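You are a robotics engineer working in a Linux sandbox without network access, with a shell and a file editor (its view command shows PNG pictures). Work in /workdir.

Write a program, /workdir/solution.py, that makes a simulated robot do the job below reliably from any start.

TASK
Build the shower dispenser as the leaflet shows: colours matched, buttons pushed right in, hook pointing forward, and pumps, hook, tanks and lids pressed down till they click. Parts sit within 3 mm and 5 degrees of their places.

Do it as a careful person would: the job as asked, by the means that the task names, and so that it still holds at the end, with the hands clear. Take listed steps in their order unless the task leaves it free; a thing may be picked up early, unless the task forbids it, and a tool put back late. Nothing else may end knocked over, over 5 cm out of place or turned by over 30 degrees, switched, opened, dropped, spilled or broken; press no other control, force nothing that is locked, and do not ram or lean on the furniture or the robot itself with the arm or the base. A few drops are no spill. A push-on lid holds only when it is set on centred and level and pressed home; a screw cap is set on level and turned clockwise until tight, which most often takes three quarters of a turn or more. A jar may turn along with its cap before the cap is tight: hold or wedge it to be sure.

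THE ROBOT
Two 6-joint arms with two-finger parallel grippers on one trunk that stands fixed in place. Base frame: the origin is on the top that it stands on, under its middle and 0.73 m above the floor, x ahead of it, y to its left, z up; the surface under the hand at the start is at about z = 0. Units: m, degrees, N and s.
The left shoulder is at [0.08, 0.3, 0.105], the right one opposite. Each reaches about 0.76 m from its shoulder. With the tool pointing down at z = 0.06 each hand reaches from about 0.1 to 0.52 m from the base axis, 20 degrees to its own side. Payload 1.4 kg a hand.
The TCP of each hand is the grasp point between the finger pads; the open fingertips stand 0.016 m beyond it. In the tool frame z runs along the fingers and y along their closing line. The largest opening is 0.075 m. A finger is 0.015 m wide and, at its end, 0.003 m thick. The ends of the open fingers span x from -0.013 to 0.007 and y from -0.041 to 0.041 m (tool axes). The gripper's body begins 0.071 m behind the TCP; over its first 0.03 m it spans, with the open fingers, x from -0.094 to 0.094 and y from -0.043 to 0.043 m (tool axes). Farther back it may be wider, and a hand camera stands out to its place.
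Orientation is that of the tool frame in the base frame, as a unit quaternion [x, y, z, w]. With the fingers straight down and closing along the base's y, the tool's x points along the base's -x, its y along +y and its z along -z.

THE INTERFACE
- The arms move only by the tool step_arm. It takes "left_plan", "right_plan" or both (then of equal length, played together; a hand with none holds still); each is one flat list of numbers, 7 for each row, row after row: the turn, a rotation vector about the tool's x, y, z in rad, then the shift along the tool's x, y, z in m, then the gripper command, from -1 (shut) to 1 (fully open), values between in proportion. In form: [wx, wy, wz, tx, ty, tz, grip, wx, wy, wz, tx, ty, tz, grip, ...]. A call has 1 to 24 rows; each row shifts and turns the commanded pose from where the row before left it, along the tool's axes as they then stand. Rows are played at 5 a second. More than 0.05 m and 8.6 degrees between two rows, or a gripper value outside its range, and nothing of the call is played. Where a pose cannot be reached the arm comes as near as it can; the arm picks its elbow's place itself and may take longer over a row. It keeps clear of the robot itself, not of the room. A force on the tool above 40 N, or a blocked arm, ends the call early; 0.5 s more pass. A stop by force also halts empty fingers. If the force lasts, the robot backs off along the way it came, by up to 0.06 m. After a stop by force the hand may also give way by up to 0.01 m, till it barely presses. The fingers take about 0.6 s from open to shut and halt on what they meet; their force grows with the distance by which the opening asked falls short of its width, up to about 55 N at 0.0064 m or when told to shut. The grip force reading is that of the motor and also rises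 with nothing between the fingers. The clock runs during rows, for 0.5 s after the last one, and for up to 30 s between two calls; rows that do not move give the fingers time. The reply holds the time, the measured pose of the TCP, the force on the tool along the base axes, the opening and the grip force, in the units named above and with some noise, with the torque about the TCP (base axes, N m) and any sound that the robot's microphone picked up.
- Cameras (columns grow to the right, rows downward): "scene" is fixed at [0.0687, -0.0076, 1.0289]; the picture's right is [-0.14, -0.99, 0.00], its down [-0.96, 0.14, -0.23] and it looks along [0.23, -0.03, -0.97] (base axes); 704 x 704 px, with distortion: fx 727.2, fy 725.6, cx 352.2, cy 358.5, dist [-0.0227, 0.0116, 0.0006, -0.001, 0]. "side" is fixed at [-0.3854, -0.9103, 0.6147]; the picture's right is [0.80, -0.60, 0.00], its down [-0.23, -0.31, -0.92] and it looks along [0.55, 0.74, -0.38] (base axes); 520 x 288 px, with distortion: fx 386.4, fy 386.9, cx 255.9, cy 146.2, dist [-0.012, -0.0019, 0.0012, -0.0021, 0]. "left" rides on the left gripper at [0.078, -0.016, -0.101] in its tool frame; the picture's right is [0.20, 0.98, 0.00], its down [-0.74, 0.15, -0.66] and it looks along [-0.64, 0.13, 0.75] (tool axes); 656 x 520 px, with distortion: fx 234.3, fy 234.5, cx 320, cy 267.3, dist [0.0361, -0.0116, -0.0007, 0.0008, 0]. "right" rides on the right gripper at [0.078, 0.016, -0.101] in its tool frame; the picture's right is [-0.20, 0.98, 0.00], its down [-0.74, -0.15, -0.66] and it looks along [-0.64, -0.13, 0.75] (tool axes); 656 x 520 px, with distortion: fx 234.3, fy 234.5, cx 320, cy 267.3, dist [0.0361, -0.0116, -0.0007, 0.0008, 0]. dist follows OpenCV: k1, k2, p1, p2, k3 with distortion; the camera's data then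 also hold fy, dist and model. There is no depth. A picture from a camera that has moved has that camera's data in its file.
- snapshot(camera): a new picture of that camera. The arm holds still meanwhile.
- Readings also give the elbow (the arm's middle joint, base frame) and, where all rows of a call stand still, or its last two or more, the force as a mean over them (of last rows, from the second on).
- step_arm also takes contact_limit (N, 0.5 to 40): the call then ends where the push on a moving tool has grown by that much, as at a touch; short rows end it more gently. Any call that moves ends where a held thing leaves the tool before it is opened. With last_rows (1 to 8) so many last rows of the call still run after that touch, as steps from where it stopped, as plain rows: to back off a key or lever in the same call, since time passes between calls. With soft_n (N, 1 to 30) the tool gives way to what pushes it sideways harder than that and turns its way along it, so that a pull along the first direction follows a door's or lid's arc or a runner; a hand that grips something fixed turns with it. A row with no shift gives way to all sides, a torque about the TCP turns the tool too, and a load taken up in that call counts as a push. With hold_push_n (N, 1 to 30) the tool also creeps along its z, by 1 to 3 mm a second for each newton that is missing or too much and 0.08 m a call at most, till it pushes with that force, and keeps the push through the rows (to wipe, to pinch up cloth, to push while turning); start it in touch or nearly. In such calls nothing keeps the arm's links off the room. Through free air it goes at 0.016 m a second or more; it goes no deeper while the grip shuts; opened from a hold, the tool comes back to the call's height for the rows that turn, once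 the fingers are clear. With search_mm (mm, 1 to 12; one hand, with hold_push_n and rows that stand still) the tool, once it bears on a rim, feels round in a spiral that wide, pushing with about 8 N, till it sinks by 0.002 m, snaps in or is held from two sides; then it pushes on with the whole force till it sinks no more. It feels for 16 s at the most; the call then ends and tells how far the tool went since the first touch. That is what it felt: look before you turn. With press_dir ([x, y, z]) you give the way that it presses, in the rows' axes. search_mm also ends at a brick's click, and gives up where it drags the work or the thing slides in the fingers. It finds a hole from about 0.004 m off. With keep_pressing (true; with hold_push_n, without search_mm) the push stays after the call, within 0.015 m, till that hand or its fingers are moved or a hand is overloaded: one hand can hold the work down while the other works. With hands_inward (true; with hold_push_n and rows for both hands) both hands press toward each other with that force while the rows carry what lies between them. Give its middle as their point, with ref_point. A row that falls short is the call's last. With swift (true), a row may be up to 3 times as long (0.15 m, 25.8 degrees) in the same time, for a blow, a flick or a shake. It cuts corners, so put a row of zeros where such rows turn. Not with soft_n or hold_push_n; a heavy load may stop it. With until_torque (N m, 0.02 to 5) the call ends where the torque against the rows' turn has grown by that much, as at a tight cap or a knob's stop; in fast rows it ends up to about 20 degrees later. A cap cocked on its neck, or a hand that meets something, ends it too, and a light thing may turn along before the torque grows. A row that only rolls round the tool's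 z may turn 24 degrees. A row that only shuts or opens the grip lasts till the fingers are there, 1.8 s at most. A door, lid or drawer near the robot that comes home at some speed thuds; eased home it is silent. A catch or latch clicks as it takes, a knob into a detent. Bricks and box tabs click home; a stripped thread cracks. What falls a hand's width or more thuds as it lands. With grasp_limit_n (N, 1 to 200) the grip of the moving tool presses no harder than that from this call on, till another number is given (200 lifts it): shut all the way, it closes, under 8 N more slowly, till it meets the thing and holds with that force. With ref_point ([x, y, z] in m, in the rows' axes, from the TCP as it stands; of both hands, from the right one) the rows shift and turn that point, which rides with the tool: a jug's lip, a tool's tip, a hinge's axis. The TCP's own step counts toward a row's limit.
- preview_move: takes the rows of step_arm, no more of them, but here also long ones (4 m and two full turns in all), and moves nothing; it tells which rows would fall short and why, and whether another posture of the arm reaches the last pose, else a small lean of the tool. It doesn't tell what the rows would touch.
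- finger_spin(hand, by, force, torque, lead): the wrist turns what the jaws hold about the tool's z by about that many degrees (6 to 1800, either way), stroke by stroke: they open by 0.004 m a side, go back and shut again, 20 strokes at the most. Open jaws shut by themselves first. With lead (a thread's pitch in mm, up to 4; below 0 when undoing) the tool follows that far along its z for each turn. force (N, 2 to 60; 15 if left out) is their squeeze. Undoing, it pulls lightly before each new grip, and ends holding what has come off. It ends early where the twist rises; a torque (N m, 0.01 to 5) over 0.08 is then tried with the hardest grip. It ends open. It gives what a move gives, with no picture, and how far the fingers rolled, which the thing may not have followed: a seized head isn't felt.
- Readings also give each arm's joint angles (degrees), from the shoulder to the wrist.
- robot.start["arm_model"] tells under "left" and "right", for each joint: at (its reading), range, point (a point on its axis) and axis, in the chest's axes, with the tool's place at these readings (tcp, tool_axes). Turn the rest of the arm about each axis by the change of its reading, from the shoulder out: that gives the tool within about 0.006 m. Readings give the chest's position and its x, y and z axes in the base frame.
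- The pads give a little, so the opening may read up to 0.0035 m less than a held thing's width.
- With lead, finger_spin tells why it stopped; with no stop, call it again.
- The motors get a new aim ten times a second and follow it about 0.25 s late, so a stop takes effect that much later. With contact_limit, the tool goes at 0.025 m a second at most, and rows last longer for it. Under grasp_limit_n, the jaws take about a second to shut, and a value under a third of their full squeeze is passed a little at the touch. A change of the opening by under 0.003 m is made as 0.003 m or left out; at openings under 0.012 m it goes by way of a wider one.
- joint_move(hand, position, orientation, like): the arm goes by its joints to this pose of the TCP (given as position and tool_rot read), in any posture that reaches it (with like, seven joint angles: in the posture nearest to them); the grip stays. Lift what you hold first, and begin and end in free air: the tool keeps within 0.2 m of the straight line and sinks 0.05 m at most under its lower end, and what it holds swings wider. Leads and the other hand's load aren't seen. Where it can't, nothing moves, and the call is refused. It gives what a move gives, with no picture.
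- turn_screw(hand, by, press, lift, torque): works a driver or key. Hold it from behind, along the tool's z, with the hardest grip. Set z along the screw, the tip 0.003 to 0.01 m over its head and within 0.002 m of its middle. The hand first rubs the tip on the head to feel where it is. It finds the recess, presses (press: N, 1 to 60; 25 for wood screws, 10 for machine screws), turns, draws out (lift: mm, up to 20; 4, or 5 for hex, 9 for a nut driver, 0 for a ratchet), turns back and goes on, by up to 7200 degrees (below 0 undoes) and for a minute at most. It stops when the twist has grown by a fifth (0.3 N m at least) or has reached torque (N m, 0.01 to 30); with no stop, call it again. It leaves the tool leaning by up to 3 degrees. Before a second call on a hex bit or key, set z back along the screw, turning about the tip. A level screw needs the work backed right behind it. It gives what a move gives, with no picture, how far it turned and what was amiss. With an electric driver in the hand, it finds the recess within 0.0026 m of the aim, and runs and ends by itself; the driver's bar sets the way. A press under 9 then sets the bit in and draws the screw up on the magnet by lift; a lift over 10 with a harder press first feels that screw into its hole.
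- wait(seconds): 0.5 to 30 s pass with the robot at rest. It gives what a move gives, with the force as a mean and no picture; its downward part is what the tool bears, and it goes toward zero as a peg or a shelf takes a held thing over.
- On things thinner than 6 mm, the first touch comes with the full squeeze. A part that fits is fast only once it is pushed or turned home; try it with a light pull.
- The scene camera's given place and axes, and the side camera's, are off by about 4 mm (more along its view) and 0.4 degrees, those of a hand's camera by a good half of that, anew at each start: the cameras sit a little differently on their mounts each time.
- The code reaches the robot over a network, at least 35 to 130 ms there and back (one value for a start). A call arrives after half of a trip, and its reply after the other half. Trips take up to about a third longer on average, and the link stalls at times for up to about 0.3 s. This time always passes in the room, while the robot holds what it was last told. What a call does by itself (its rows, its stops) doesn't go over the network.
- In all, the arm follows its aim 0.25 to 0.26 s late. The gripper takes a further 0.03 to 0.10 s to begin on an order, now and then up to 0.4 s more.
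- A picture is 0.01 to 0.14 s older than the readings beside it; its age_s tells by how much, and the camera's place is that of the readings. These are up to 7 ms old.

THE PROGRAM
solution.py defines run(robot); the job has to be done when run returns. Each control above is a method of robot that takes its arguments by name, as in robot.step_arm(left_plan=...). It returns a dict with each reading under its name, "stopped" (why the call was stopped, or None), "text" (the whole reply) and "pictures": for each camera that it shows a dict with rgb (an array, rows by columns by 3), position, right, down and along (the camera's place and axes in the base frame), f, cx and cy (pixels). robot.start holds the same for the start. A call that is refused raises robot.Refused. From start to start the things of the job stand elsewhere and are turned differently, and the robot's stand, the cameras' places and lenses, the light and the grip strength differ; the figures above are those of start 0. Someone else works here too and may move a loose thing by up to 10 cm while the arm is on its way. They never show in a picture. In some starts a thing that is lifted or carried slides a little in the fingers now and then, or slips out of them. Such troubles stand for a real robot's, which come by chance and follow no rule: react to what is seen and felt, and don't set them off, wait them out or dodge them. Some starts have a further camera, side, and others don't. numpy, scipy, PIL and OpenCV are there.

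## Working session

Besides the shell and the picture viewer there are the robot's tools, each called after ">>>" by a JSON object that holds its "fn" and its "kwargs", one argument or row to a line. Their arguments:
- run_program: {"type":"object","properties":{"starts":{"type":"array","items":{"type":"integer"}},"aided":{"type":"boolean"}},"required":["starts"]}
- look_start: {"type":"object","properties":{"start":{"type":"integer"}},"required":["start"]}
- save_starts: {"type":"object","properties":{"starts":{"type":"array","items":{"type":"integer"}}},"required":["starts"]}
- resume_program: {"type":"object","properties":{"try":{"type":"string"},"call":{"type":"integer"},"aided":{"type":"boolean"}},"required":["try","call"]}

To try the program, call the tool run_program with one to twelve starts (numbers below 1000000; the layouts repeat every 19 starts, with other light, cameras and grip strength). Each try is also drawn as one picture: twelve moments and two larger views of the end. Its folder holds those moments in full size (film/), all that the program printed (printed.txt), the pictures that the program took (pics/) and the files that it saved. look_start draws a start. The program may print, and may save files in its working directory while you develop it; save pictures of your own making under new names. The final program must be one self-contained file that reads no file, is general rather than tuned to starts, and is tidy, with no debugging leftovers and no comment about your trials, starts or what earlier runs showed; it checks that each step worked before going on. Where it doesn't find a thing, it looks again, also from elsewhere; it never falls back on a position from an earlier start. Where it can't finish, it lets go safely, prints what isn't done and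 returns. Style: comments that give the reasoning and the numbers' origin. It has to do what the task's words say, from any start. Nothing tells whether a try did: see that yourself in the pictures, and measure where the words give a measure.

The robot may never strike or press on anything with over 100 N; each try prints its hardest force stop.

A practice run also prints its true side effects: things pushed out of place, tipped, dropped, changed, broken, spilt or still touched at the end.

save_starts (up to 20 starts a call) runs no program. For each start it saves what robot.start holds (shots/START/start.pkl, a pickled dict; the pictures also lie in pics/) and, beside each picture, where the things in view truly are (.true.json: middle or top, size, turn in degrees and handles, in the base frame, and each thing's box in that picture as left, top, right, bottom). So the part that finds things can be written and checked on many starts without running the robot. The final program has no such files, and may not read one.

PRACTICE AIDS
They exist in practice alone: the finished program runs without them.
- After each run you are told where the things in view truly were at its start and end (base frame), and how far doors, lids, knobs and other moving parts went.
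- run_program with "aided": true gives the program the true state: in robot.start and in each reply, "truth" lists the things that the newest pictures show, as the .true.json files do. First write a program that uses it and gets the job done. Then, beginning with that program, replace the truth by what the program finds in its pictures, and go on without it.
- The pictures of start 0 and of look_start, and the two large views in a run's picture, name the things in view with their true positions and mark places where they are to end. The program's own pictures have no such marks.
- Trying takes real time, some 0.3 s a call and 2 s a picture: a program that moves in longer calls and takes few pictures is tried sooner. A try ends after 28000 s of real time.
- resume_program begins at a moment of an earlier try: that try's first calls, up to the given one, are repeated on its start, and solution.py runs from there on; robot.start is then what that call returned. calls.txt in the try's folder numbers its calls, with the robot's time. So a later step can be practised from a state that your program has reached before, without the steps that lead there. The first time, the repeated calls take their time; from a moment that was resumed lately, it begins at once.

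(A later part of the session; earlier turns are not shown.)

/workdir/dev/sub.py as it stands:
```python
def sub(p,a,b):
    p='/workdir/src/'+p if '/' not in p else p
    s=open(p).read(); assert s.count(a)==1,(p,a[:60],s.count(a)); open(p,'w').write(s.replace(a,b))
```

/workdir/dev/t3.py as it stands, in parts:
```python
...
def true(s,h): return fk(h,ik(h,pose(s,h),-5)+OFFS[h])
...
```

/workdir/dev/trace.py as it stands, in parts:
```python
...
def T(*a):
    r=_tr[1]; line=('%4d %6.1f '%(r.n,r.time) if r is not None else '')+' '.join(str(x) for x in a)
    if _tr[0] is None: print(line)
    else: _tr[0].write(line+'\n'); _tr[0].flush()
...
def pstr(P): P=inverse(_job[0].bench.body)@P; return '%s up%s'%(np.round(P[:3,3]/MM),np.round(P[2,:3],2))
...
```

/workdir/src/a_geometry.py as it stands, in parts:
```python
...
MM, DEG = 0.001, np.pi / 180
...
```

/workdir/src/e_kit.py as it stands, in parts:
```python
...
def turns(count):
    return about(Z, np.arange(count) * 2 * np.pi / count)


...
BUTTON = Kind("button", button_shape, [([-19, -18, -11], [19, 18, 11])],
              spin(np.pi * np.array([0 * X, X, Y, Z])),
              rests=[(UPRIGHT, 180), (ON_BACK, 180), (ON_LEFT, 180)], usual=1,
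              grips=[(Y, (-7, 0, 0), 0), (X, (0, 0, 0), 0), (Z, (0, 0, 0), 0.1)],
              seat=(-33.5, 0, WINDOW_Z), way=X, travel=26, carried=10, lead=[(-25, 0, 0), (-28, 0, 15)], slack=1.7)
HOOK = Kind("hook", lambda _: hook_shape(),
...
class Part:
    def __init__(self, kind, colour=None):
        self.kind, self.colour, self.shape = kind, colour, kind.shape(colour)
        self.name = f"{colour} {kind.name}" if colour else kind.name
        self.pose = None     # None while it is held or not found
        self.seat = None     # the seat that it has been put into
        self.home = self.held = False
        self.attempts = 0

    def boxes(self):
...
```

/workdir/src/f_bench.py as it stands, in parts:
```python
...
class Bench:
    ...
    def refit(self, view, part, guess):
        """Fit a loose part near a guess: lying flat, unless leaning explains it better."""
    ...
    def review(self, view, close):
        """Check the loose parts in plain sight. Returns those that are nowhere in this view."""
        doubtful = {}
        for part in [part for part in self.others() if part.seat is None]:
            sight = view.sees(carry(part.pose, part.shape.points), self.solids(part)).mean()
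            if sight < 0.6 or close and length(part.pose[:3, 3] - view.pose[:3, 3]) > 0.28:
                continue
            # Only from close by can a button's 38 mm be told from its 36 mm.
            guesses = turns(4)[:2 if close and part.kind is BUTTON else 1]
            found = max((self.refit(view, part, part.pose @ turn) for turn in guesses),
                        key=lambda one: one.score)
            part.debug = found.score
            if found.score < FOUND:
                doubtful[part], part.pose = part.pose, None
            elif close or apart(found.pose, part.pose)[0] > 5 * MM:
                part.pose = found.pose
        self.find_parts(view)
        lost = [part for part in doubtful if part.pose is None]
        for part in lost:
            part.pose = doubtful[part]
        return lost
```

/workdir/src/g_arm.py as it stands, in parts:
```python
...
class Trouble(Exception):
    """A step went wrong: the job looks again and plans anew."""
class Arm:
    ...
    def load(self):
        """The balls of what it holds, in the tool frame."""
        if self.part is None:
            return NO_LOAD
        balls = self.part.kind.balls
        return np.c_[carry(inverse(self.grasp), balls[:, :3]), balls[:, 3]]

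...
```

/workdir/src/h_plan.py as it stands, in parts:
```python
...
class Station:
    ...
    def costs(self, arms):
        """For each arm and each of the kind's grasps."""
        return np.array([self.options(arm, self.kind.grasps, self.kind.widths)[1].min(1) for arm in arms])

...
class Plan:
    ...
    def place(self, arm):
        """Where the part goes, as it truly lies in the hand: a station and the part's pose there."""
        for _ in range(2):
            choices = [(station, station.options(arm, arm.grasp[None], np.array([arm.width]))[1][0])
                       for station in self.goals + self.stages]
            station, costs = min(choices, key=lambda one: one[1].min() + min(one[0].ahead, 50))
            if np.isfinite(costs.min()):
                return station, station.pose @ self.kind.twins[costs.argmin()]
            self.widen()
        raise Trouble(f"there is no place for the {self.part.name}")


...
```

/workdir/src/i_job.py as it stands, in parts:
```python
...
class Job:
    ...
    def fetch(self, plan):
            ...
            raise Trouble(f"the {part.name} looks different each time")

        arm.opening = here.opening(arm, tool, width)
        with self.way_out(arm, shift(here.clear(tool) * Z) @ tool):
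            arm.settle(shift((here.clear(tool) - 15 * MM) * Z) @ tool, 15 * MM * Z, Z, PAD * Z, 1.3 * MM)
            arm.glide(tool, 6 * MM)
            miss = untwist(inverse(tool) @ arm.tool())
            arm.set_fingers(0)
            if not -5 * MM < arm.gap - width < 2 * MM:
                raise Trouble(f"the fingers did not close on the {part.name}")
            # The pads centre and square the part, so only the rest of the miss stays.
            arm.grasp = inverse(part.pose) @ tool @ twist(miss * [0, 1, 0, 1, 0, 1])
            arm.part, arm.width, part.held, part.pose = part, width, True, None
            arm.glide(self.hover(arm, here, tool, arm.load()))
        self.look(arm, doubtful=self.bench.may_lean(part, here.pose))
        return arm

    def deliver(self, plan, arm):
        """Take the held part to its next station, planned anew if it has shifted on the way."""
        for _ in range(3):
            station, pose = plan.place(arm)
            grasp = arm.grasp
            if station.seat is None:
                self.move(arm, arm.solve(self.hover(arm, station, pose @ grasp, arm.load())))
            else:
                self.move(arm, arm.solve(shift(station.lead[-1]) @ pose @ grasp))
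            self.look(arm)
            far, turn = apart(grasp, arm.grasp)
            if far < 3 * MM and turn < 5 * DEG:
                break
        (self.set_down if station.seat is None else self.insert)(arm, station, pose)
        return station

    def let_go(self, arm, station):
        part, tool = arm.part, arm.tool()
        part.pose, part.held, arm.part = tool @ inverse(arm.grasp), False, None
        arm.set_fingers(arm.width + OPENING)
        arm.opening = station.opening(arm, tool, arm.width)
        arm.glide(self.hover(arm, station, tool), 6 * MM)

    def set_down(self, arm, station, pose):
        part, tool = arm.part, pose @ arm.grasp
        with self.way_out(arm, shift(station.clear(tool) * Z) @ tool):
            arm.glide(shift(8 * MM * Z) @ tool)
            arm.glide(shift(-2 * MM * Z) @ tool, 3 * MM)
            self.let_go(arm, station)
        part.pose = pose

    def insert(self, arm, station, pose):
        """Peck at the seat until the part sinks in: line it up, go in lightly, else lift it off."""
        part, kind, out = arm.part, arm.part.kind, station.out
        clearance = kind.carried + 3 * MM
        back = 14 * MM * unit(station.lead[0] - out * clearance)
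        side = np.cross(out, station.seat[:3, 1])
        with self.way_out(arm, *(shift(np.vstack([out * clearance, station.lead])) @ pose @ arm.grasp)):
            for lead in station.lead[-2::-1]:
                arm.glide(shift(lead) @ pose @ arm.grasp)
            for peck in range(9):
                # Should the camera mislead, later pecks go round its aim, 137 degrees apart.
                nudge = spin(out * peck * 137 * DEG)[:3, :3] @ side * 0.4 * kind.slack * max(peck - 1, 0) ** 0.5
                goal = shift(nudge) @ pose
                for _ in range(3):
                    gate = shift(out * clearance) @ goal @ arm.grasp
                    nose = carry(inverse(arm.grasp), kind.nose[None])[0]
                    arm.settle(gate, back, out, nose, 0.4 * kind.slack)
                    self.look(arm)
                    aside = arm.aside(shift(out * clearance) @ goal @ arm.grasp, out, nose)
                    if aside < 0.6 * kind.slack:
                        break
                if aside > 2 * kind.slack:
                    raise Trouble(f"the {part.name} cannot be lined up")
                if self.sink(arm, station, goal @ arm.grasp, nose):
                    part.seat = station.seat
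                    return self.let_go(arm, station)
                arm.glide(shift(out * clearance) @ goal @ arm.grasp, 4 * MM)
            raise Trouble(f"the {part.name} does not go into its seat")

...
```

```bash
cd /workdir && cat dev/build.py dev/x5.py dev/x4.py dev/trace.py dev/rec.py dev/sub.py dev/tr.sh dev/looks.py; ls dev runs
```

```text
import glob,sys
src=''.join(open(f).read() for f in sorted(glob.glob('/workdir/src/*.py')))
if len(sys.argv)>1: src+='\n\nimport sys; sys.path.insert(0,"/workdir/dev")\n'+open('/workdir/dev/trace.py').read()+'\n'+open('/workdir/dev/'+sys.argv[1]).read()
open('/workdir/solution.py','w').write(src); print(len(src.splitlines()),'lines')
def run(robot):
    R=Rec(robot); _tr[:]=[open('trace.txt','w'),R]; job=_job[0]=Job(R)
    try: job.work(); T('DONE')
    except Exception: T(traceback.format_exc()); print('failed')
KJ=np.array([80,80,80,10,10,10.])
def run(robot):
    R=Rec(robot,38); _tr[:]=[open('trace.txt','w'),R]; job=load_state(R,'/workdir/runs/009_start21/st/state_38.pkl')
    out=[]
    def jm(arm,q):
        P=forward(arm.stand,q); r=R.joint_move(hand=arm.hand,position=P[:3,3].tolist(),orientation=Rotation.from_matrix(P[:3,:3]).as_quat().tolist()); arm.take(r); arm.aim=q.copy(); arm.wanted=q.copy(); T('jm',(arm.aim-arm.q)/DEG)
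    def cycle(arm,q,tag):
        o=[]
        for sg in (1,-1,1,-1):
            arm.send([q-sg*3*DEG]*3+list(np.linspace(q-sg*3*DEG,q,4))+[q]*2); o.append(arm.aim-arm.q)
        o=np.array(o)/DEG; T(tag,'mid',o.mean(0),'half',(o[0]+o[2]-o[1]-o[3])/4)
    try:
        arm=job.arms[1]; B=job.bench.body
        r=robot.preview_move(right_plan=[0,0,0,0,0,0,1]); T(r['text']); R.n+=1
        r=robot.preview_move(right_plan=[0,0,0,0,0,1.5,1]); T(r['text']); R.n+=1
        for lean,roll in ((0,0),(35,0),(45,90)):
            tool=B@shift([-0.09,-0.06,0.012+0.022])@about(Z,0.7)@about(Y,np.pi-lean*DEG)@about(Z,roll*DEG)
            q=arm.solve(shift(0.05*Z)@tool); T('pose',q/DEG)
            arm.opening=0.03; job.move(arm,q); cycle(arm,q,'open')
            jm(arm,q); cycle(arm,q,'synced')
            arm.set_fingers(0,grasp_limit_n=20); cycle(arm,q,'shut')
            arm.glide(tool); arm.glide(shift(-5*MM*Z)@tool,2*MM)
            P0=arm.tool(); q0=arm.wanted
            for F in (3,6,10,15,20,25,30,34,38,20,0):
                J=jacobian(q0+arm.offset); d=J[3:].T@(P0[:3,:3].T@(-F*Z))/KJ
                try: arm.send(list(np.linspace(arm.aim,q0+d,4)[1:])+[q0+d]*3)
                except Trouble as e: T(e); break
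                T('press',F,sixs(np.r_[untwist(inverse(P0)@arm.tool())[:3],arm.tool()[:3,3]-P0[:3,3]]),'lag',(arm.aim-arm.q)/DEG,arm.force,R.last[arm.hand+'_torque'])
                out.append((arm.q,arm.aim,arm.force,R.last[arm.hand+'_torque']))
            arm.glide(shift(0.05*Z)@tool); cycle(arm,q,'after'); jm(arm,q)
            arm.glide(shift(-5*MM*Z)@tool)
            r=R.step_arm(right_plan=[0,0,0,0,0,0,-1]*12,hold_push_n=20,press_dir=(tool[:3,:3].T@-Z).tolist()); arm.take(r); T('hold',arm.tool()[:3,3]/MM,arm.force)
            try: jm(arm,arm.q); T('released',arm.tool()[:3,3]/MM,arm.force)
            except R.Refused as e: T('refused',e); jm(arm,q)
            arm.glide(shift(0.05*Z)@tool)
    except Exception: T(traceback.format_exc()); print('failed')
    pickle.dump(out,open('press.pkl','wb'))
import os,pickle,time,traceback,functools
from rec import Rec
np.set_printoptions(suppress=True,linewidth=200,precision=2)
def sixs(v): return '['+' '.join('%5.2f'%a for a in np.r_[v[:3]/DEG,v[3:]/MM])+']'
_tr=[None,None]
def T(*a):
    r=_tr[1]; line=('%4d %6.1f '%(r.n,r.time) if r is not None else '')+' '.join(str(x) for x in a)
    if _tr[0] is None: print(line)
    else: _tr[0].write(line+'\n'); _tr[0].flush()
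def wrap(cls,name,before=None,after=None):
    f=getattr(cls,name)
    @functools.wraps(f)
    def g(*a,**k):
        c=before(*a,**k) if before else None; t=time.process_time()
        r=f(*a,**k)
        if after: after(r,c,time.process_time()-t,*a,**k)
        return r
    setattr(cls,name,g)
_loc=[]
wrap(Bench,'locate',after=lambda r,c,t,*a:_loc.append(r))
wrap(Job,'register',before=lambda s,arm,v:(_loc.clear(),arm.tool())[1],after=lambda r,c,t,s,arm,v:T('  reg',arm.hand,r,'%.2f/%d x%d'%(_loc[-1].score,_loc[-1].count,len(_loc)),sixs(untwist(inverse(c)@arm.tool())),'%.1fs'%t))
def true_of(p,P):
    """the true entry nearest to pose P, with its centre in the program's frame"""
    R=_tr[1]
    if R is None or not R.truth: return None
    nm={'pump':'pump unit','hook':'flannel hook'}.get(p.kind.name)
    c=[t for t in R.truth if t['name']==nm or (p.colour and t['name'].startswith(p.colour) and t['name'].endswith(p.kind.name))]
    B=[t for t in R.start['truth'] if t['name']=='dispenser body'][0]['centre']
    ctr=carry(inverse(_job[0].bench.body)@P,np.array([[-0.0125,0,0.0015]])*(p.kind is HOOK))[0]
    c=[(np.array(t['centre'])-[B[0],B[1],0],t) for t in c]
    if not c: return None
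    x,t=min(c,key=lambda a:length(a[0]-ctr))
    return 'true %s tilt %s yaw %s, est-true %s'%(np.round(x/MM),t['tilt'],t['yaw'],np.round((ctr-x)/MM,1))
_job=[None]
def rel(P): return sixs(untwist(inverse(_job[0].bench.body)@P))
def pstr(P): P=inverse(_job[0].bench.body)@P; return '%s up%s'%(np.round(P[:3,3]/MM),np.round(P[2,:3],2))
wrap(Job,'find_in_hand',before=lambda s,arm,v,f:arm.grasp,after=lambda r,c,t,s,arm,v,f:T('  hand %.2f/%d'%(s.debug.score,s.debug.count),sixs(untwist(shift(-PAD*Z)@inverse(arm.grasp)@c@shift(PAD*Z))),'gap %.1f'%(arm.gap/MM)))
wrap(Job,'look',after=lambda r,c,t,s,arm,*a,**k:arm.part is not None and T('   ',true_of(arm.part,arm.tool()@inverse(arm.grasp))))
wrap(Arm,'settle',before=lambda s,*a:_tr[1].n,after=lambda r,c,t,s,g,b,ax,p,w:T('  settle x%d'%(_tr[1].n-c),'%.1f'%(s.aside(g,ax,p)/MM),sixs(untwist(inverse(g)@s.tool()))))
wrap(Arm,'glide',after=lambda r,c,t,s,g,*a:T('  glide',(s.tool()[:3,3]-g[:3,3])/MM,'F',s.force))
wrap(Arm,'set_fingers',after=lambda r,c,t,s,g,**k:T('  fingers %.1f -> %.1f'%(g/MM,s.gap/MM),_tr[1].last[s.hand+'_grip_force']))
wrap(Plan,'pick',after=lambda r,c,t,s,*a,**k:T(' pick',s.part.name,pstr(s.part.pose),'cost %.1f'%r[0],r[1].hand,'lean %.0f'%(np.arccos(np.clip(-r[2][2,2],-1,1))/DEG),'w%.0f'%(s.kind.widths[r[3]]/MM),'%.1fs'%t,true_of(s.part,s.part.pose)))
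wrap(Plan,'place',after=lambda r,c,t,s,arm:T(' place','SEAT' if r[0].seat is not None else 'stage',pstr(r[1]),'lean %.0f'%(np.arccos(np.clip(-(r[1]@arm.grasp)[2,2],-1,1))/DEG)))
wrap(Bench,'review',after=lambda r,c,t,s,v,close:T('  review',close,'lost',[p.name for p in r],'missing',[p.name for p in s.parts if p.pose is None and not p.held],'%.1fs'%t))
def odd(r):
    return ' | '.join(l for l in r['text'].split('\n') if not l.startswith(('time','left_','right_','chest','left joints','right joints','truth','stops so far')))
wrap(Arm,'take',after=lambda r,c,t,s,rep:odd(rep) and _tr[1] is not None and T('  TEXT',odd(rep)[:400]))
def save_state(job,arm=None):
    R=job.robot; parts=job.bench.parts
    os.makedirs('st',exist_ok=True); st=dict(arm=None if arm is None else job.arms.index(arm),scene=job.scene,rng=job.rng,bench={k:v for k,v in vars(job.bench).items() if k!='parts'},
        parts=[{k:v for k,v in vars(p).items() if k not in('kind','shape','debug')} for p in parts],
        arms=[{k:(parts.index(v) if k=='part' and v is not None else v) for k,v in vars(a).items() if k!='robot'} for a in job.arms],start=R.start.get('truth'))
    pickle.dump(st,open('st/%s_%d.pkl'%('state' if arm is None else 'look',R.n),'wb'))
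def load_state(R,path):
    st=pickle.load(open(path,'rb')); job=Job.__new__(Job); job.robot=R; job.bench=Bench(); job.scene=st['scene']; job.rng=st['rng']
    vars(job.bench).update(st['bench'])
    for p,d in zip(job.bench.parts,st['parts']): vars(p).update(d)
    job.arms=[]
    for d in st['arms']:
        a=Arm.__new__(Arm); vars(a).update(d); a.robot=R
        if a.part is not None: a.part=job.bench.parts[a.part]
        job.arms.append(a)
    R.start=dict(R.start,truth=st['start']); _job[0]=job; job.looker=None if st.get('arm') is None else job.arms[st['arm']]
    return job
wrap(Job,'look',before=lambda s,arm,*a,**k:save_state(s,arm))
wrap(Arm,'bear',after=lambda r,c,t,s,g,w,p,F:T('  bear %.0f'%length(F),(carry(s.tool(),p[None])-carry(g,p[None]))[0]/MM,'F',s.force,'lag %.1f'%(abs(s.aim-s.q).max()/DEG)))
wrap(Job,'measure',after=lambda r,c,t,s,p,v:T('  measure %.1f %.2f/%d'%(r/MM,s.debug.score,s.debug.count),sixs(untwist(inverse(p.seat)@p.pose)),true_of(p,p.pose)))
wrap(Job,'sink',before=lambda s,arm,st,*a:T(' gate',sixs(untwist(inverse(shift(st.out*(arm.part.kind.carried+3*MM))@a[0]@inverse(arm.grasp))@arm.tool()@inverse(arm.grasp)))),after=lambda r,c,t,s,arm,st,*a:T(' sink',r,((arm.tool()@inverse(arm.grasp))[:3,3]-st.pose[:3,3])/MM))
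wrap(Job,'best_push',after=lambda r,c,t,s,p,seat:T(' push',p.name,r.arm.hand,'cost %.1f lean %.0f'%(r.cost,between(r.tool[:3,2],-Z)/DEG),'%.1fs'%t))
wrap(Job,'report',before=lambda s,tr:T('TROUBLE',tr))
wrap(Job,'advance',before=lambda s,w:(save_state(s),T('ADVANCE',[p.name for p in w])))
"""dev wrapper: records every call, and can replay them."""
import pickle,cv2,numpy as np,os,time
def pack(r):
    r=dict(r)
    if 'pictures' in r: r['pictures']={c:dict(p,rgb=cv2.imencode('.png',p['rgb'],[cv2.IMWRITE_PNG_COMPRESSION,1])[1]) for c,p in r['pictures'].items()}
    return r
def unpack(r):
    r=dict(r)
    if 'pictures' in r: r['pictures']={c:dict(p,rgb=cv2.imdecode(p['rgb'],1)) for c,p in r['pictures'].items()}
    return r
class Rec:
    def __init__(s,robot,n0=0):
        s.robot=robot; s.start=robot.start; s.Refused=robot.Refused; s.f=open('log.pkl','wb'); s.n=n0; s.last=robot.start; s.truth=robot.start.get('truth'); s.time=0
        s.put(('start',{'n0':n0},pack(robot.start)))
    def put(s,x): pickle.dump(x,s.f); s.f.flush()
    def __getattr__(s,name):
        if name.startswith('__'): raise AttributeError(name)
        def call(**k):
            r=getattr(s.robot,name)(**k); s.n+=1; s.put((name,k,pack(r)))
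            if 'left_position' in r: s.last=r; s.time=r['time']
            if r.get('truth'): s.truth=r['truth']
            return r
        return call
def load_log(d):
    L=[]; f=open(os.path.join(d,'log.pkl'),'rb')
    while True:
        try: L.append(pickle.load(f))
        except Exception: return L
class End(BaseException): pass
class Replay:
    class Refused(Exception): pass
    def __init__(s,d,n=0,stop=None):
        s.L=load_log(d); s.start=unpack(s.L[0][2]); s.n0=s.L[0][1].get('n0',0); s.n=s.n0; s.stop=stop or len(s.L)-1+s.n0; s.last=s.start; s.truth=s.start.get('truth'); s.time=0
    def __getattr__(s,name):
        if name.startswith('__'): raise AttributeError(name)
        def call(**k):
            if s.n>=s.stop: raise End('end')
            s.n+=1; nm,kk,r=s.L[s.n-s.n0]
            if nm!=name or set(k)!=set(kk): raise End(f'call {s.n} differs: {nm} {list(kk)} vs {name} {list(k)}')
            if 'left_position' in r: s.last=r; s.time=r['time']
            if r.get('truth'): s.truth=r['truth']
            return unpack(r)
        return call
def sub(p,a,b):
    p='/workdir/src/'+p if '/' not in p else p
    s=open(p).read(); assert s.count(a)==1,(p,a[:60],s.count(a)); open(p,'w').write(s.replace(a,b))
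#!/bin/bash
# tr.sh RUN [from] [to] : compact trace
awk -v a=${2:-0} -v b=${3:-99999} '$1+0>=a && $1+0<=b || $1 !~ /^[0-9]+$/' /workdir/runs/$1/trace.txt | grep -v "reg .* True" | grep -v "review .* lost \[\] missing \[\]" | sed -E 's/^ *([0-9]+) +[0-9.]+ /\1 /; s/ +/ /g; s/\[ /[/g; s/ \]/]/g; s/\. / /g; s/\.\]/]/g; s/ [0-9.]+s / /; s/ [0-9.]+s$//' | cut -c1-220
"""python3 looks.py RUN n1 n2 ... : redo these looks with the present code (n = number of the snapshot call)"""
from load import *
import rec,load
exec(open('trace.py').read(),vars(load)); from load import *; from load import _tr,_job
def redo(d,n,L=None):
    R=rec.Replay(d) if L is None else L; R.n=n-1; _tr[:]=[None,R]
    job=load_state(R,f'{d}/st/look_{n-1}.pkl'); load.save_state=lambda *a:None
    return job,job.looker,job.look(job.looker)
def show(job,arm,v,s=1.5,crop=None):
    b=job.bench; items=[(BODY,b.body)]+[(p.shape,p.pose) for p in b.others()]
    im=overlay(v,items,s,gamma=0.7); so=v.solids; v.solids=placed(finger_shape(arm.gap),arm.tool(),-0.5*MM)
    for sh,P,col in ([(arm.part.shape,arm.tool()@inverse(arm.grasp),(0,255,255))] if arm.part else [])+[(finger_shape(arm.gap),arm.tool(),(0,255,0))]:
        for u in v.edges(sh,P)[2]: cv2.circle(im,tuple(np.round(((u+.5)*s-.5)*16).astype(int)),14,col,-1,cv2.LINE_AA,4)
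    v.solids=so
    if crop:
        c=v.project(carry(arm.tool(),np.array([[0,0,0.01]])))[0]*s; x,y=np.clip(c-crop/2,0,np.array(im.shape[1::-1])-crop).astype(int); im=im[y:y+crop,x:x+crop]
    return im
if __name__=='__main__':
    d=sys.argv[1]; R=rec.Replay(d); ims=[]; ns=[int(a) for a in sys.argv[2:] if a.isdigit()]; zoom='z' in sys.argv
    for n in ns: ims.append(show(*redo(d,n,R),*((2.5,600) if zoom else (1.4,None))))
    mont(ims,3 if zoom else 2,'../v/a.png',ns)
dev:
__pycache__
build.py
cal1.pkl
cal14.pkl
cal6.pkl
cam0.py
cams.pkl
cams2.pkl
cams3.pkl
colours.pkl
det.py
fit0.py
kin0.py
load.py
looks.py
mont.py
mounts.pkl
rec.py
replay.py
rob1.py
sub.py
t1.py
t10.py
t11.py
t12.py
t13.py
t14.py
t15.py
t16.py
t17.py
t18.py
t19.py
t2.py
t20.py
t21.py
t22.py
t23.py
t24.py
t25.py
t26.py
t27.py
t28.py
t29.py
t3.py
t30.py
t31.py
t32.py
t33.py
t34.py
t35.py
t36.py
t4.py
t5.py
t5b.py
t6.py
t7.py
t8.py
t9.py
tr.sh
trace.py
x1.py
x2.py
x3.py
x4.py
x5.py
x6.py

runs:
002_start0
003_start0
004_start0
005_start1
005_start14
005_start6
006_start1
006_start14
006_start6
007_start19
007_start21
008_start21
009_start21
010_start21
011_start21
012_start19
012_start21
013_start19
014_start19
014_start21
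014_start22
```

View /workdir/start0/pics/000_scene.png

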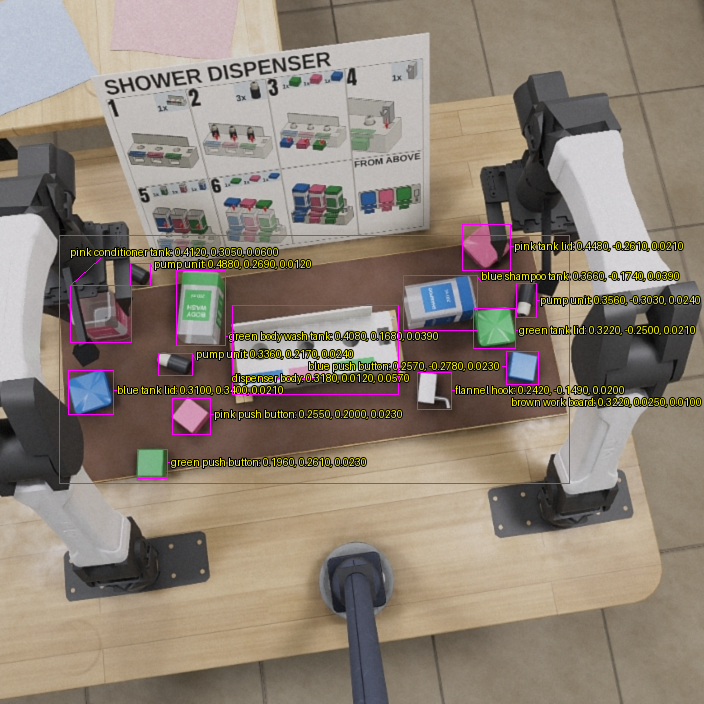

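```bash
cd /workdir && cat dev/load.py dev/t18.py dev/t23.py dev/x6.py dev/x3.py; ls runs/014_start19/st | grep state; python3 -c "
import json;d=json.load(open('shots/0/pics/000_scene.true.json'));print(d if not isinstance(d,dict) else d.keys());" | cut -c1-3500
```

```text
import glob,os,pickle,json,time,sys
_src=''.join(open(f).read() for f in sorted(glob.glob('/workdir/src/*.py')))
open('/tmp/core_%d.py'%os.getuid(),'w').write(_src)
exec(compile(_src,'/tmp/core_%d.py'%os.getuid(),'exec'))
from mont import mont
np.set_printoptions(suppress=True,linewidth=170,precision=2)
def read_pose(r,h): return rigid(Rotation.from_quat(r[h+'_tool_rot']).as_matrix(),r[h+'_position'])
def overlay(view,items,s=2,crop=None,solids=(),gamma=0.8):
    im=cv2.resize((255*(view.rgb/255)**gamma).astype(np.uint8),None,fx=s,fy=s,interpolation=cv2.INTER_CUBIC); U=[]
    for k,(sh,T) in enumerate(items):
        _,_,px,_=view.edges(sh,T,solids); U.append(px)
        for u in px: cv2.circle(im,tuple(np.round(((u+.5)*s-.5)*16).astype(int)),14,(255,0,0) if k==0 else (255,255,0),-1,cv2.LINE_AA,4)
    if crop and len(U[0]):
        c=(U[0].min(0)+U[0].max(0))/2*s; x,y=np.clip(c-crop/2,0,np.array(im.shape[1::-1])-crop).astype(int); im=im[y:y+crop,x:x+crop]
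    return im
def sixs(v): return '['+' '.join('%6.2f'%a for a in np.r_[v[:3]/DEG,v[3:]/MM])+']'
from det import *
ims=[];lab=[]
for a in sys.argv[1:]:
    v,b,T,s=setup(a); t2=time.time(); b.find_parts(v); o=[]
    for p in b.parts:
        c=match(p,T)
        if p.pose is None: o.append('%s MISSING%s'%(p.name,p.debug)); continue
        d=min([(length(centre(p)-t['centre'])*1000,t['tilt'],t['yaw']) for t in c],default=(99,0,0)); tilt=np.arccos(p.pose[2,2].clip(-1,1))/DEG
        if p.kind is BUTTON and abs((np.arctan2(p.pose[1,0],p.pose[0,0])/DEG-d[2])%180-90)>10: o.append(p.name+' yaw90')
        if d[0]>4 or abs(min(tilt,180-tilt)-min(d[1],180-d[1]))>4 or max(p.debug)<0.5: o.append('%s %.0fmm %.0f/%.0f %s'%(p.name,d[0],tilt,d[1],np.array(p.debug)))
    print(a.split('/')[-1],'leaf' if b.leaflet is not None else 'NOLEAF',len(b.clutter),'%.1fs'%(time.time()-t2),'; '.join(o))
    ims.append(topdown(v,b,800)); lab.append(s)
mont(ims[:6],2,'../v/a.png',lab[:6])
from det import *
class Fake:
    start=pickle.load(open('../shots/0/start.pkl','rb'))
arms=[Arm(Fake,h) for h in SIDE]
print({k.name:len(k.grasps) for k in STEPS})
for a in sys.argv[1:]:
    fn='/tmp/bench_%s.pkl'%a.split('/')[-1]
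    v,b,T,s=setup(a)
    if os.path.exists(fn):
        for p,P in zip(b.parts,pickle.load(open(fn,'rb'))): p.pose=P
    else: b.find_parts(v); pickle.dump([p.pose for p in b.parts],open(fn,'wb'))
    print(a,b.body[:2,3])
    for kind in STEPS:
        for p in sorted([p for p in b.parts if p.kind is kind],key=lambda p:p.colour!='pink'):
            o=[]; t=time.time()
            for it in range(4):
                if p.pose is None: o.append('missing'); break
                plan=Plan(b,arms,p); c,arm,tool,j,here=plan.pick()
                if not np.isfinite(c): o.append('NOWAY'); break
                arm.grasp,arm.width=kind.grasps[j],kind.widths[j]; st,pose=plan.place(arm); t2=pose@arm.grasp
                o.append('%.1f %s w%.0f lean %.0f->%.0f%s'%(c,arm.hand[0],arm.width*1e3,np.arccos(-tool[2,2])/DEG,np.arccos(-t2[2,2])/DEG,'xy'[int(abs(t2[1,1])>.7)]+' ray %.0f'%(between(unit((t2@arm.mount)[:3,3]-pose[:3,3]),st.out)/DEG) if st.seat is not None else ' stage(%.2f %.2f up%s)'%(*pose[:2,3],np.rint(pose[2,:3]).astype(int))))
                p.pose=pose
                if st.seat is not None: break
            seat=st.seat if st.seat is not None and o[-1][0] not in 'mN' else b.seats(p)[0]
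            p.pose=p.seat=seat
            pr=[Push(arm,kind,seat,b.obstacles(p)) for arm in arms]
            print('  %-13s'%p.name,' | '.join(o),'   press',' '.join('%.1f/%.0f'%(x.cost,between(x.tool[:3,2],-Z)/DEG) for x in pr),'%.1fs'%(time.time()-t))
def run(robot):
    R=Rec(robot); _tr[:]=[open('trace.txt','w'),R]; job=_job[0]=Job(R)
    job.clear_start(); rng=np.random.default_rng(1); out=[]
    for arm in job.arms[::-1]:
        arm.travel([READY]); n=0
        side=SIDE[arm.hand]
        while n<(330 if arm.hand=='right' else 90):
            lean=rng.uniform(0,85)*DEG; yaw=rng.uniform(0,360)*DEG; roll=rng.uniform(0,360)*DEG
            P=shift([rng.uniform(0.08,0.33),side*rng.uniform(-0.2,0.55),rng.uniform(0.01,0.2)])@about(Z,yaw)@about(Y,np.pi-lean)@about(Z,roll)
            q=solve(arm.stand,P)
            if not limit_gap(q)>2*DEG: continue
            g=arm.gaps(q,0.075,[box([-500,-900,-50],[900,900,0])]+STANDS+[POLE])
            if g[0]<0.003 or not -0.03<g[1:].min()<0.07: continue
            qs=np.linspace(arm.aim,q,25)
            if limit_gap(qs).min()<0: continue
            poses=forward(arm.stand,qs)
            rows=np.c_[untwist(inverse(poses[:-1])@poses[1:]),np.ones(24)]
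            try: r=R.preview_move(**{arm.hand+'_plan':rows.ravel().tolist()}); txt=r['text']
            except R.Refused as e: txt='REFUSED '+str(e)
            out.append((arm.hand,qs,txt)); n+=1
        arm.travel([arm.parked])
    pickle.dump(out,open('prev.pkl','wb')); print('done')
def run(robot):
    R=Rec(robot,38); _tr[:]=[open('trace.txt','w'),R]; job=load_state(R,'/workdir/runs/009_start21/st/state_38.pkl')
    out=[]
    try:
        arm=job.arms[1]; B=job.bench.body
        for pi,tool in enumerate([B@shift([0.0,-0.05,0.10])@about(Z,0.7)@about(Y,np.pi-45*DEG)@about(Z,np.pi), B@shift([-0.08,0.0,0.07])@about(Z,0.3)@about(Y,np.pi-10*DEG)]):
            q=arm.solve(tool)
            if limit_gap(q)<0.05: tool=tool@about(Z,np.pi); q=arm.solve(tool)
            T('pose',q/DEG); job.move(arm,q)
            away=arm.solve(shift((0.015*Z,-0.015*X)[pi])@tool)-q; w=np.where(away>0,1,-1); away=w*np.maximum(abs(away),1.0*DEG)+w*PLAY; lead=-w*PLAY
            up=[q+away]*3
            sty={'A':up+list(np.linspace(q+away,q+lead,4)[1:])+[q+lead]*2,'B':up+[q+lead]*3,'C':up+list(np.linspace(q+away,q+lead,11)[1:])+[q+lead]*2,
                 'D':up+list(np.linspace(q+away,q+2*lead,4)[1:])+[q]*2,'D2':up+[q+2*lead]*2+[q]*2,
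                 'E1':up+[q+a*(-1)**(k+1)*w*PLAY for k,a in enumerate([4,4,3.6,3.2,2.9,2.6,2.3,2,1.8,1.6,1.4,1.2,1,0])],
                 'E2':up+[q+a*(-1)**(k+1)*w*PLAY for k,a in enumerate([2.2,1.9,1.7,1.5,1.35,1.2,1.05,0.9,0.7,0]) for _ in range(2)]}
            for name,seq in sty.items():
                Q=[];P=[]
                for k in range(7): arm.send(seq); Q.append(arm.q-q); P.append(arm.tool()[:3,3]-tool[:3,3])
                T(name,'mean',np.mean(Q,0)/DEG,'sd',np.std(Q,0)/DEG,'xyz',np.mean(P,0)/MM,np.std(P,0)/MM)
            if pi==0:
                c=arm.q+np.mean([0])
                for n in (1,2):
                  for a in (1.0,1.3,1.6,1.9,2.2,2.5,3):
                    for sg in (1,1,-1):
                        q0=arm.q.copy(); arm.send([q0]*2+[q0+sg*a*PLAY]*n+[q0]*2); T('pulse',n,a*sg,(arm.q-q0)/DEG)
                for k in range(4):
                    P=forward(arm.stand,q+(k%2)*0.05); r=R.joint_move(hand=arm.hand,position=P[:3,3].tolist(),orientation=Rotation.from_matrix(P[:3,:3]).as_quat().tolist()); arm.take(r); arm.aim=q+(k%2)*0.05; T('jm',(arm.q-arm.aim)/DEG)
            arm.wanted=q
        for lean,roll in ((0,0),(35,0),(35,90)):
            tool=B@shift([-0.09,-0.06,0.012+0.022])@about(Z,0.7)@about(Y,np.pi-lean*DEG)@about(Z,roll*DEG)
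            arm.opening=0; job.move(arm,arm.solve(shift(0.04*Z)@tool)); arm.glide(tool)
            for d in ((0,0,-8),(0,0,-12),(0,0,-16),(0,0,-20),(4,0,-20),(-4,0,-20),(0,4,-20),(0,-4,-20),(0,0,-24),(0,0,-12)):
                arm.send([arm.solve(shift(np.array(d)*MM)@tool)]*4); T('press',d,(arm.tool()[:3,3]-tool[:3,3])/MM,'lag',(arm.aim-arm.q)/DEG,arm.force,R.last[arm.hand+'_torque'])
                out.append((arm.q,arm.aim,arm.force,R.last[arm.hand+'_torque']))
            arm.glide(shift(0.04*Z)@tool)
    except Exception: T(traceback.format_exc()); print('failed')
    pickle.dump(out,open('press.pkl','wb'))
state_113.pkl
state_123.pkl
state_163.pkl
state_174.pkl
state_201.pkl
state_203.pkl
state_209.pkl
state_236.pkl
state_37.pkl
state_393.pkl
state_420.pkl
state_422.pkl
state_472.pkl
state_478.pkl
state_57.pkl
state_70.pkl
dict_keys(['time_s', 'things'])
```

```bash
cd /workdir/dev && cat > /tmp/e1.py <<'EOF'
from sub import sub
# 1: twins
sub('h_plan.py','''        """Where the part goes, as it truly lies in the hand: a station and the part's pose there."""''','''        """The station that the part goes to, as it truly lies in the hand."""''')
sub('h_plan.py','''                return station, station.pose @ self.kind.twins[costs.argmin()]
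''','''                arm.grasp = self.kind.twins[costs.argmin()] @ arm.grasp
                return station
''')
sub('i_job.py','''            station, pose = plan.place(arm)
            grasp = arm.grasp
''','''            station = plan.place(arm)
            pose, grasp = station.pose, arm.grasp
''')
sub('i_job.py','''self.insert)(arm, station, pose)''','''self.insert)(arm, station)''')
sub('i_job.py','''    def set_down(self, arm, station, pose):
        part, tool = arm.part, pose @ arm.grasp''','''    def set_down(self, arm, station):
        part, tool = arm.part, station.pose @ arm.grasp''')
sub('i_job.py','''            self.let_go(arm, station)
        part.pose = pose
''','''            self.let_go(arm, station)
        part.pose = station.pose
''')
sub('i_job.py','''    def insert(self, arm, station, pose):''','''    def insert(self, arm, station):''')
sub('i_job.py','''        part, kind, out = arm.part, arm.part.kind, station.out
''','''        part, kind, out, pose = arm.part, arm.part.kind, station.out, station.pose
''')
# 2: button depth
sub('e_kit.py','grips=[(Y, (-7, 0, 0), 0),','grips=[(Y, (-12, 0, 0), 0),')
sub('e_kit.py','travel=26, carried=10, lead=[(-25','travel=26, carried=19, lead=[(-25')
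# 3: 36 / 38
sub('e_kit.py','''        self.home = self.held = False
''','''        self.home = self.held = False
        self.bias = 0        # how much better a button must look turned by 90 degrees to be believed so
''')
sub('f_bench.py','''            # Only from close by can a button's 38 mm be told from its 36 mm.
            guesses = turns(4)[:2 if close and part.kind is BUTTON else 1]
            found = max((self.refit(view, part, part.pose @ turn) for turn in guesses),
                        key=lambda one: one.score)
''','''            found = self.refit(view, part, part.pose)
            if close and part.kind is BUTTON:  # only from close by can its 38 mm be told from its 36 mm
                turned = self.refit(view, part, part.pose @ turns(4)[1])
                if turned.score > found.score + part.bias:
                    found = turned
                part.bias = max(part.bias, 0.08)
''')
sub('i_job.py','''            if not -5 * MM < arm.gap - width < 2 * MM:
                raise Trouble(f"the fingers did not close on the {part.name}")
''','''            if not -5 * MM < arm.gap - width < 3 * MM:
                raise Trouble(f"the fingers did not close on the {part.name}")
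            if part.kind is BUTTON and width > 30 * MM:  # the pads give by 0.7 mm
                felt = (36 if arm.gap < 36.3 * MM else 38) * MM
                part.pose = part.pose @ turns(4)[int(abs(felt - width) > MM)]
                part.bias, width = 1, felt
''')
EOF
python3 /tmp/e1.py && python3 - <<'EOF'
from sub import sub
sub('/workdir/dev/trace.py',"T(' place','SEAT' if r[0].seat is not None else 'stage',pstr(r[1]),'lean %.0f'%(np.arccos(np.clip(-(r[1]@arm.grasp)[2,2],-1,1))/DEG))","T(' place','SEAT' if r.seat is not None else 'stage',pstr(r.pose),'lean %.0f'%(np.arccos(np.clip(-(r.pose@arm.grasp)[2,2],-1,1))/DEG))")
sub('/workdir/dev/t23.py',"st,pose=plan.place(arm);","st=plan.place(arm); pose=st.pose;")
EOF
cat det.py; (time python3 t18.py 0 1 2 3 4 5 6 7 8 9 10 11 12 13 14 15 16 17 18) 2>&1 | cut -c1-330
```

```text
from load import *
import rec
def truthname(p): return {'pump':'pump unit','hook':'flannel hook'}.get(p.kind.name)
def match(p,T):
    return [t for t in T if (t['name']==truthname(p)) or (p.colour and t['name'].startswith(p.colour) and t['name'].endswith(p.kind.name))]
def centre(p,pose=None):
    pose=p.pose if pose is None else pose
    return carry(pose,np.array([[-0.0125,0,0.0015]]))[0] if p.kind is HOOK else pose[:3,3]
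def scene_pic(a):
    if '006_' in a: return [p for p in pickle.load(open(a+'/log.pkl','rb'))['pics'] if p['cam']=='scene'][0]['pic'],int(a.split('start')[1])%19
    if '/' in a:
        f=open(a+'/log.pkl','rb')
        while True:
            n,k,r=pickle.load(f)
            if n=='snapshot' and k['camera']=='scene': return rec.unpack(r)['pictures']['scene'],int(a.split('start')[1])%19
    return pickle.load(open(f'../shots/{a}/start.pkl','rb'))['pictures']['scene'],int(a)
def setup(a):
    pic,s=scene_pic(a); T=json.load(open(f'../shots/{s}/pics/000_scene.true.json'))['things']
    v=View(pic,given_pose(pic)); b=Bench()
    assert b.find_body(v)
    b.body=shift(np.array([t for t in T if t['name']=='dispenser body'][0]['centre'])*[1,1,0])
    f=b.locate(v,spread(0.5,[8,8,8]),v.pose); v.pose=b.body@inverse(f.pose)@v.pose
    b.find_surroundings(v); return v,b,T,s
def topdown(v,b,w=1000):
    im=overlay(v,[(BODY,b.body)]+([(LEAFLET,b.leaflet)] if b.leaflet is not None else [])+[(p.shape,p.pose) for p in b.others()],2)
    g=np.stack(np.meshgrid(np.linspace(0.6,0.05,int(w*.55)),np.linspace(0.5,-0.5,w),indexing='ij'),-1)+[0,b.body[1,3]]; g=np.concatenate([g,np.full(g.shape[:2]+(1,),0.012)],-1)
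    return sample(im,v.project(g)*2+0.5)
0 leaf 0 7.9s pump MISSING[]; pump MISSING[]; pink button yaw90; pink tank MISSING[np.float64(0.33)]
1 leaf 0 9.3s pink tank MISSING[]
2 leaf 0 11.1s pump MISSING[]
3 leaf 0 8.9s pump MISSING[]; green button 0mm 0/0 [0.43 0.43]; pink tank MISSING[np.float64(0.32), np.float64(0.32)]; blue lid MISSING[np.float64(0.34), np.float64(0.33)]
4 leaf 0 7.9s pump 13mm 90/91 [0.79 0.79]; pump MISSING[]; pink tank 2mm 90/90 [0.42 0.42 0.42]; blue lid MISSING[np.float64(0.42), np.float64(0.39)]; pink lid 2mm 4/0 [0.49 0.52]
5 leaf 0 9.9s pump MISSING[np.float64(0.35)]; blue button 1mm 0/0 [0.45 0.45]; pink lid MISSING[]
6 leaf 0 14.0s pump MISSING[np.float64(0.35), np.float64(0.39), np.float64(0.36)]; blue lid 0mm 0/0 [0.45 0.45]
7 leaf 0 10.5s pump MISSING[np.float64(0.34), np.float64(0.34)]; blue lid 0mm 0/0 [0.47 0.47]
8 leaf 0 13.9s pump MISSING[np.float64(0.39), np.float64(0.36)]; blue tank 2mm 90/90 [0.42 0.42 0.43]; green lid MISSING[np.float64(0.35), np.float64(0.35)]
9 leaf 0 10.3s green button yaw90; pink tank MISSING[np.float64(0.38), np.float64(0.38), np.float64(0.38)]; blue lid MISSING[np.float64(0.5)]; pink lid 2mm 21/0 [0.66 0.66]
10 leaf 1 11.9s blue button MISSING[]; pink lid MISSING[np.float64(0.36), np.float64(0.36)]
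11 leaf 0 7.6s pump MISSING[np.float64(0.39), np.float64(0.38)]; pump MISSING[np.float64(0.39), np.float64(0.38)]; green button MISSING[]; blue lid MISSING[np.float64(0.42), np.float64(0.42)]; pink lid 4mm 13/0 [0.57 0.59]
12 leaf 0 7.1s pump MISSING[]; hook MISSING[np.float64(0.34), np.float64(0.34)]; pink button yaw90; pink tank MISSING[np.float64(0.41)]; pink lid MISSING[np.float64(0.3)]
13 leaf 0 8.1s pump MISSING[np.float64(0.38)]; pink tank MISSING[np.float64(0.4), np.float64(0.4), np.float64(0.4)]
14 leaf 1 8.6s pump MISSING[np.float64(0.35)]; pink tank MISSING[]; blue lid MISSING[np.float64(0.37), np.float64(0.37)]
15 leaf 0 8.6s pump MISSING[np.float64(0.31)]; pink tank MISSING[np.float64(0.4), np.float64(0.4)]; green lid 2mm 15/0 [0.77 0.77]
16 leaf 1 11.1s pump 605mm 90/90 [0.44 0.44]; blue button 2mm 5/0 [0.72 0.79]; pink button yaw90; pink button 1mm 0/0 [0.49]; pink tank 2mm 90/90 [0.45 0.45]; pink lid 11mm 28/0 [0.63 0.63]
17 leaf 0 10.3s blue lid 2mm 0/0 [0.45 0.44]
18 leaf 1 9.7s pump 6mm 90/75 [0.79 0.8  0.79]; pink lid 3mm 9/0 [0.71 0.71]; green lid 3mm 8/0 [0.61 0.64]

real	3m45.:00s
user	3m51.961s
sys	0m0.432sTraceback (most recent call last):
  File "/tmp/e1.py", line 1, in <module>
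    from sub import sub
ModuleNotFoundError: No module named 'sub'
```

```bash
cd /workdir/dev && export PYTHONPATH=/workdir/dev && python3 /tmp/e1.py && python3 - <<'EOF'
from sub import sub
sub('/workdir/dev/trace.py',"T(' place','SEAT' if r[0].seat is not None else 'stage',pstr(r[1]),'lean %.0f'%(np.arccos(np.clip(-(r[1]@arm.grasp)[2,2],-1,1))/DEG))","T(' place','SEAT' if r.seat is not None else 'stage',pstr(r.pose),'lean %.0f'%(np.arccos(np.clip(-(r.pose@arm.grasp)[2,2],-1,1))/DEG))")
sub('/workdir/dev/t23.py',"st,pose=plan.place(arm);","st=plan.place(arm); pose=st.pose;")
EOF
(time python3 t18.py ../runs/006_start1 ../runs/006_start6 ../runs/006_start14 ../runs/014_start19 ../runs/014_start21 ../runs/014_start22) 2>&1 | sed 's/np.float64//g' | cut -c1-330;  python3 t23.py ../runs/006_start6 ../runs/014_start19 2>&1 | cut -c1-250
```

```text
Traceback (most recent call last):
  File "/workdir/dev/t18.py", line 1, in <module>
    from det import *
  File "/workdir/dev/det.py", line 1, in <module>
    from load import *
  File "/workdir/dev/load.py", line 4, in <module>
    exec(compile(_src,'/tmp/core_%d.py'%os.getuid(),'exec'))
    ~~~~^^^^^^^^^^^^^^^^^^^^^^^^^^^^^^^^^^^^^^^^^^^^^^^^^^^^
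  File "/tmp/core_1000.py", line 5, in <module>
    import cv2
ModuleNotFoundError: No module named 'cv2'

real	0m0.084s
user	0m0.070s
sys	0m0.012s
Traceback (most recent call last):
  File "/workdir/dev/t23.py", line 1, in <module>
    from det import *
  File "/workdir/dev/det.py", line 1, in <module>
    from load import *
  File "/workdir/dev/load.py", line 4, in <module>
    exec(compile(_src,'/tmp/core_%d.py'%os.getuid(),'exec'))
    ~~~~^^^^^^^^^^^^^^^^^^^^^^^^^^^^^^^^^^^^^^^^^^^^^^^^^^^^
  File "/tmp/core_1000.py", line 5, in <module>
    import cv2
ModuleNotFoundError: No module named 'cv2'
```

```bash
cd /workdir/dev && grep -c "part.bias" ../src/*.py; (time python3 t18.py ../runs/006_start1 ../runs/006_start6 ../runs/006_start14 ../runs/014_start19 ../runs/014_start21 ../runs/014_start22) 2>&1 | sed 's/np.float64//g' | cut -c1-330;  python3 t23.py ../runs/006_start6 ../runs/014_start19 2>&1 | cut -c1-250
```

```text
../src/a_geometry.py:0
../src/b_shapes.py:0
../src/c_vision.py:0
../src/d_space.py:0
../src/e_kit.py:0
../src/f_bench.py:2
../src/g_arm.py:0
../src/h_plan.py:0
../src/i_job.py:1
006_start1 leaf 0 8.6s hook 1mm 90/90 [0.43 0.44]
006_start6 leaf 1 14.5s 
006_start14 leaf 1 11.6s pump MISSING[(0.46), (0.5)]
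014_start19 leaf 1 7.3s pink button yaw90; pink lid 2mm 12/0 [0.6 0.6]
014_start21 leaf 1 8.8s 
014_start22 leaf 1 10.1s 

real	1m12.757s
user	1m13.985s
sys	0m0.560s
{'pump': 42, 'button': 72, 'hook': 214, 'tank': 127, 'lid': 36}
../runs/006_start6 [0.27 0.06]
  pump          3.7 r w24 lean 10->10 stage(0.17 0.01 up[-1  0  0]) | 1.7 r w24 lean 50->40y ray 8    press 1.5/15 1.7/10 1.4s
  pump          3.9 l w24 lean 20->20 stage(0.17 0.01 up[-1  0  0]) | 1.7 r w24 lean 50->40y ray 8    press 0.7/10 3.9/20 1.4s
  pump          3.5 r w24 lean 0->0 stage(0.17 0.01 up[-1  0  0]) | 1.7 l w24 lean 50->40y ray 8    press 1.0/10 2.6/15 1.3s
  pink button   8.6 r w36 lean 20->20 stage(0.17 0.01 up[0 0 1]) | 6.2 r w36 lean 0->0y ray 121    press 2.9/45 3.5/35 1.9s
  blue button   NOWAY    press 2.9/50 3.5/45 0.9s
  green button  9.3 r w36 lean 40->40 stage(0.37 0.01 up[0 0 1]) | 6.1 r w36 lean 10->10y ray 111    press 3.2/40 3.3/35 1.8s
  hook          0.9 l w16 lean 20->20y ray 15    press 2.0/10 1.3/10 0.2s
  pink tank     2.5 l w54 lean 30->60x ray 90    press 1.3/20 3.6/20 0.8s
  blue tank     2.4 l w54 lean 40->50x ray 15    press 1.4/20 8.9/30 0.0s
  green tank    3.4 r w54 lean 50->40 stage(0.37 -0.11 up[0 0 1]) | 0.9 r w54 lean 30->30x ray 55    press 1.8/20 2.1/20 1.0s
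  pink lid      1.5 r w54 lean 40->40y ray 8    press 1.4/20 3.4/25 0.1s
  blue lid      2.0 l w54 lean 30->30x ray 8    press 1.4/20 10.1/40 0.1s
  green lid     2.0 r w54 lean 30->30x ray 63    press 2.0/20 2.3/20 0.1s
../runs/014_start19 [0.32 0.01]
  pump          3.9 l w24 lean 0->0 stage(0.22 0.14 up[-1  0  0]) | 1.6 r w24 lean 50->40y ray 8    press 1.8/10 2.4/15 1.3s
  pump          4.2 l w24 lean 15->0 stage(0.22 0.14 up[-1  0  0]) | 1.7 r w24 lean 50->40y ray 8    press 2.6/15 1.7/10 1.4s
  pump          3.4 r w24 lean 40->50y ray 16    press 1.3/10 3.4/15 1.3s
  pink button   4.1 l w38 lean 0->0 stage(0.22 -0.04 up[0 0 1]) | 2.1 l w36 lean 50->50y ray 7    press 1.6/55 1.7/55 1.0s
  blue button   4.3 r w38 lean 0->0 stage(0.22 -0.04 up[0 0 1]) | 2.2 r w36 lean 40->40y ray 15    press 1.5/55 1.4/50 1.0s
  green button  4.8 r w38 lean 40->40 stage(0.22 -0.04 up[0 0 1]) | 2.1 l w36 lean 50->50y ray 7    press 1.7/55 1.6/55 0.9s
  hook          2.9 r w24 lean 50->40x ray 9    press 3.3/20 1.2/10 1.8s
  pink tank     1.0 l w54 lean 30->30x ray 54    press 2.4/20 2.7/30 0.0s
  blue tank     3.1 r w54 lean 10->10 stage(0.24 -0.18 up[-1  0  0]) | 1.3 l w54 lean 40->50x ray 13    press 1.8/20 6.5/30 0.9s
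  green tank    3.6 l w54 lean 50->40 stage(0.41 0.33 up[0 0 1]) | 1.0 l w54 lean 30->30x ray 54    press 5.5/30 2.2/20 1.0s
  pink lid      2.2 r w54 lean 20->30x ray 63    press 2.3/20 3.1/20 0.1s
  blue lid      1.5 l w54 lean 30->30x ray 8    press 1.8/20 6.2/25 0.1s
  green lid     2.2 r w54 lean 30->30x ray 63    press 3.5/20 2.2/20 0.1s
```

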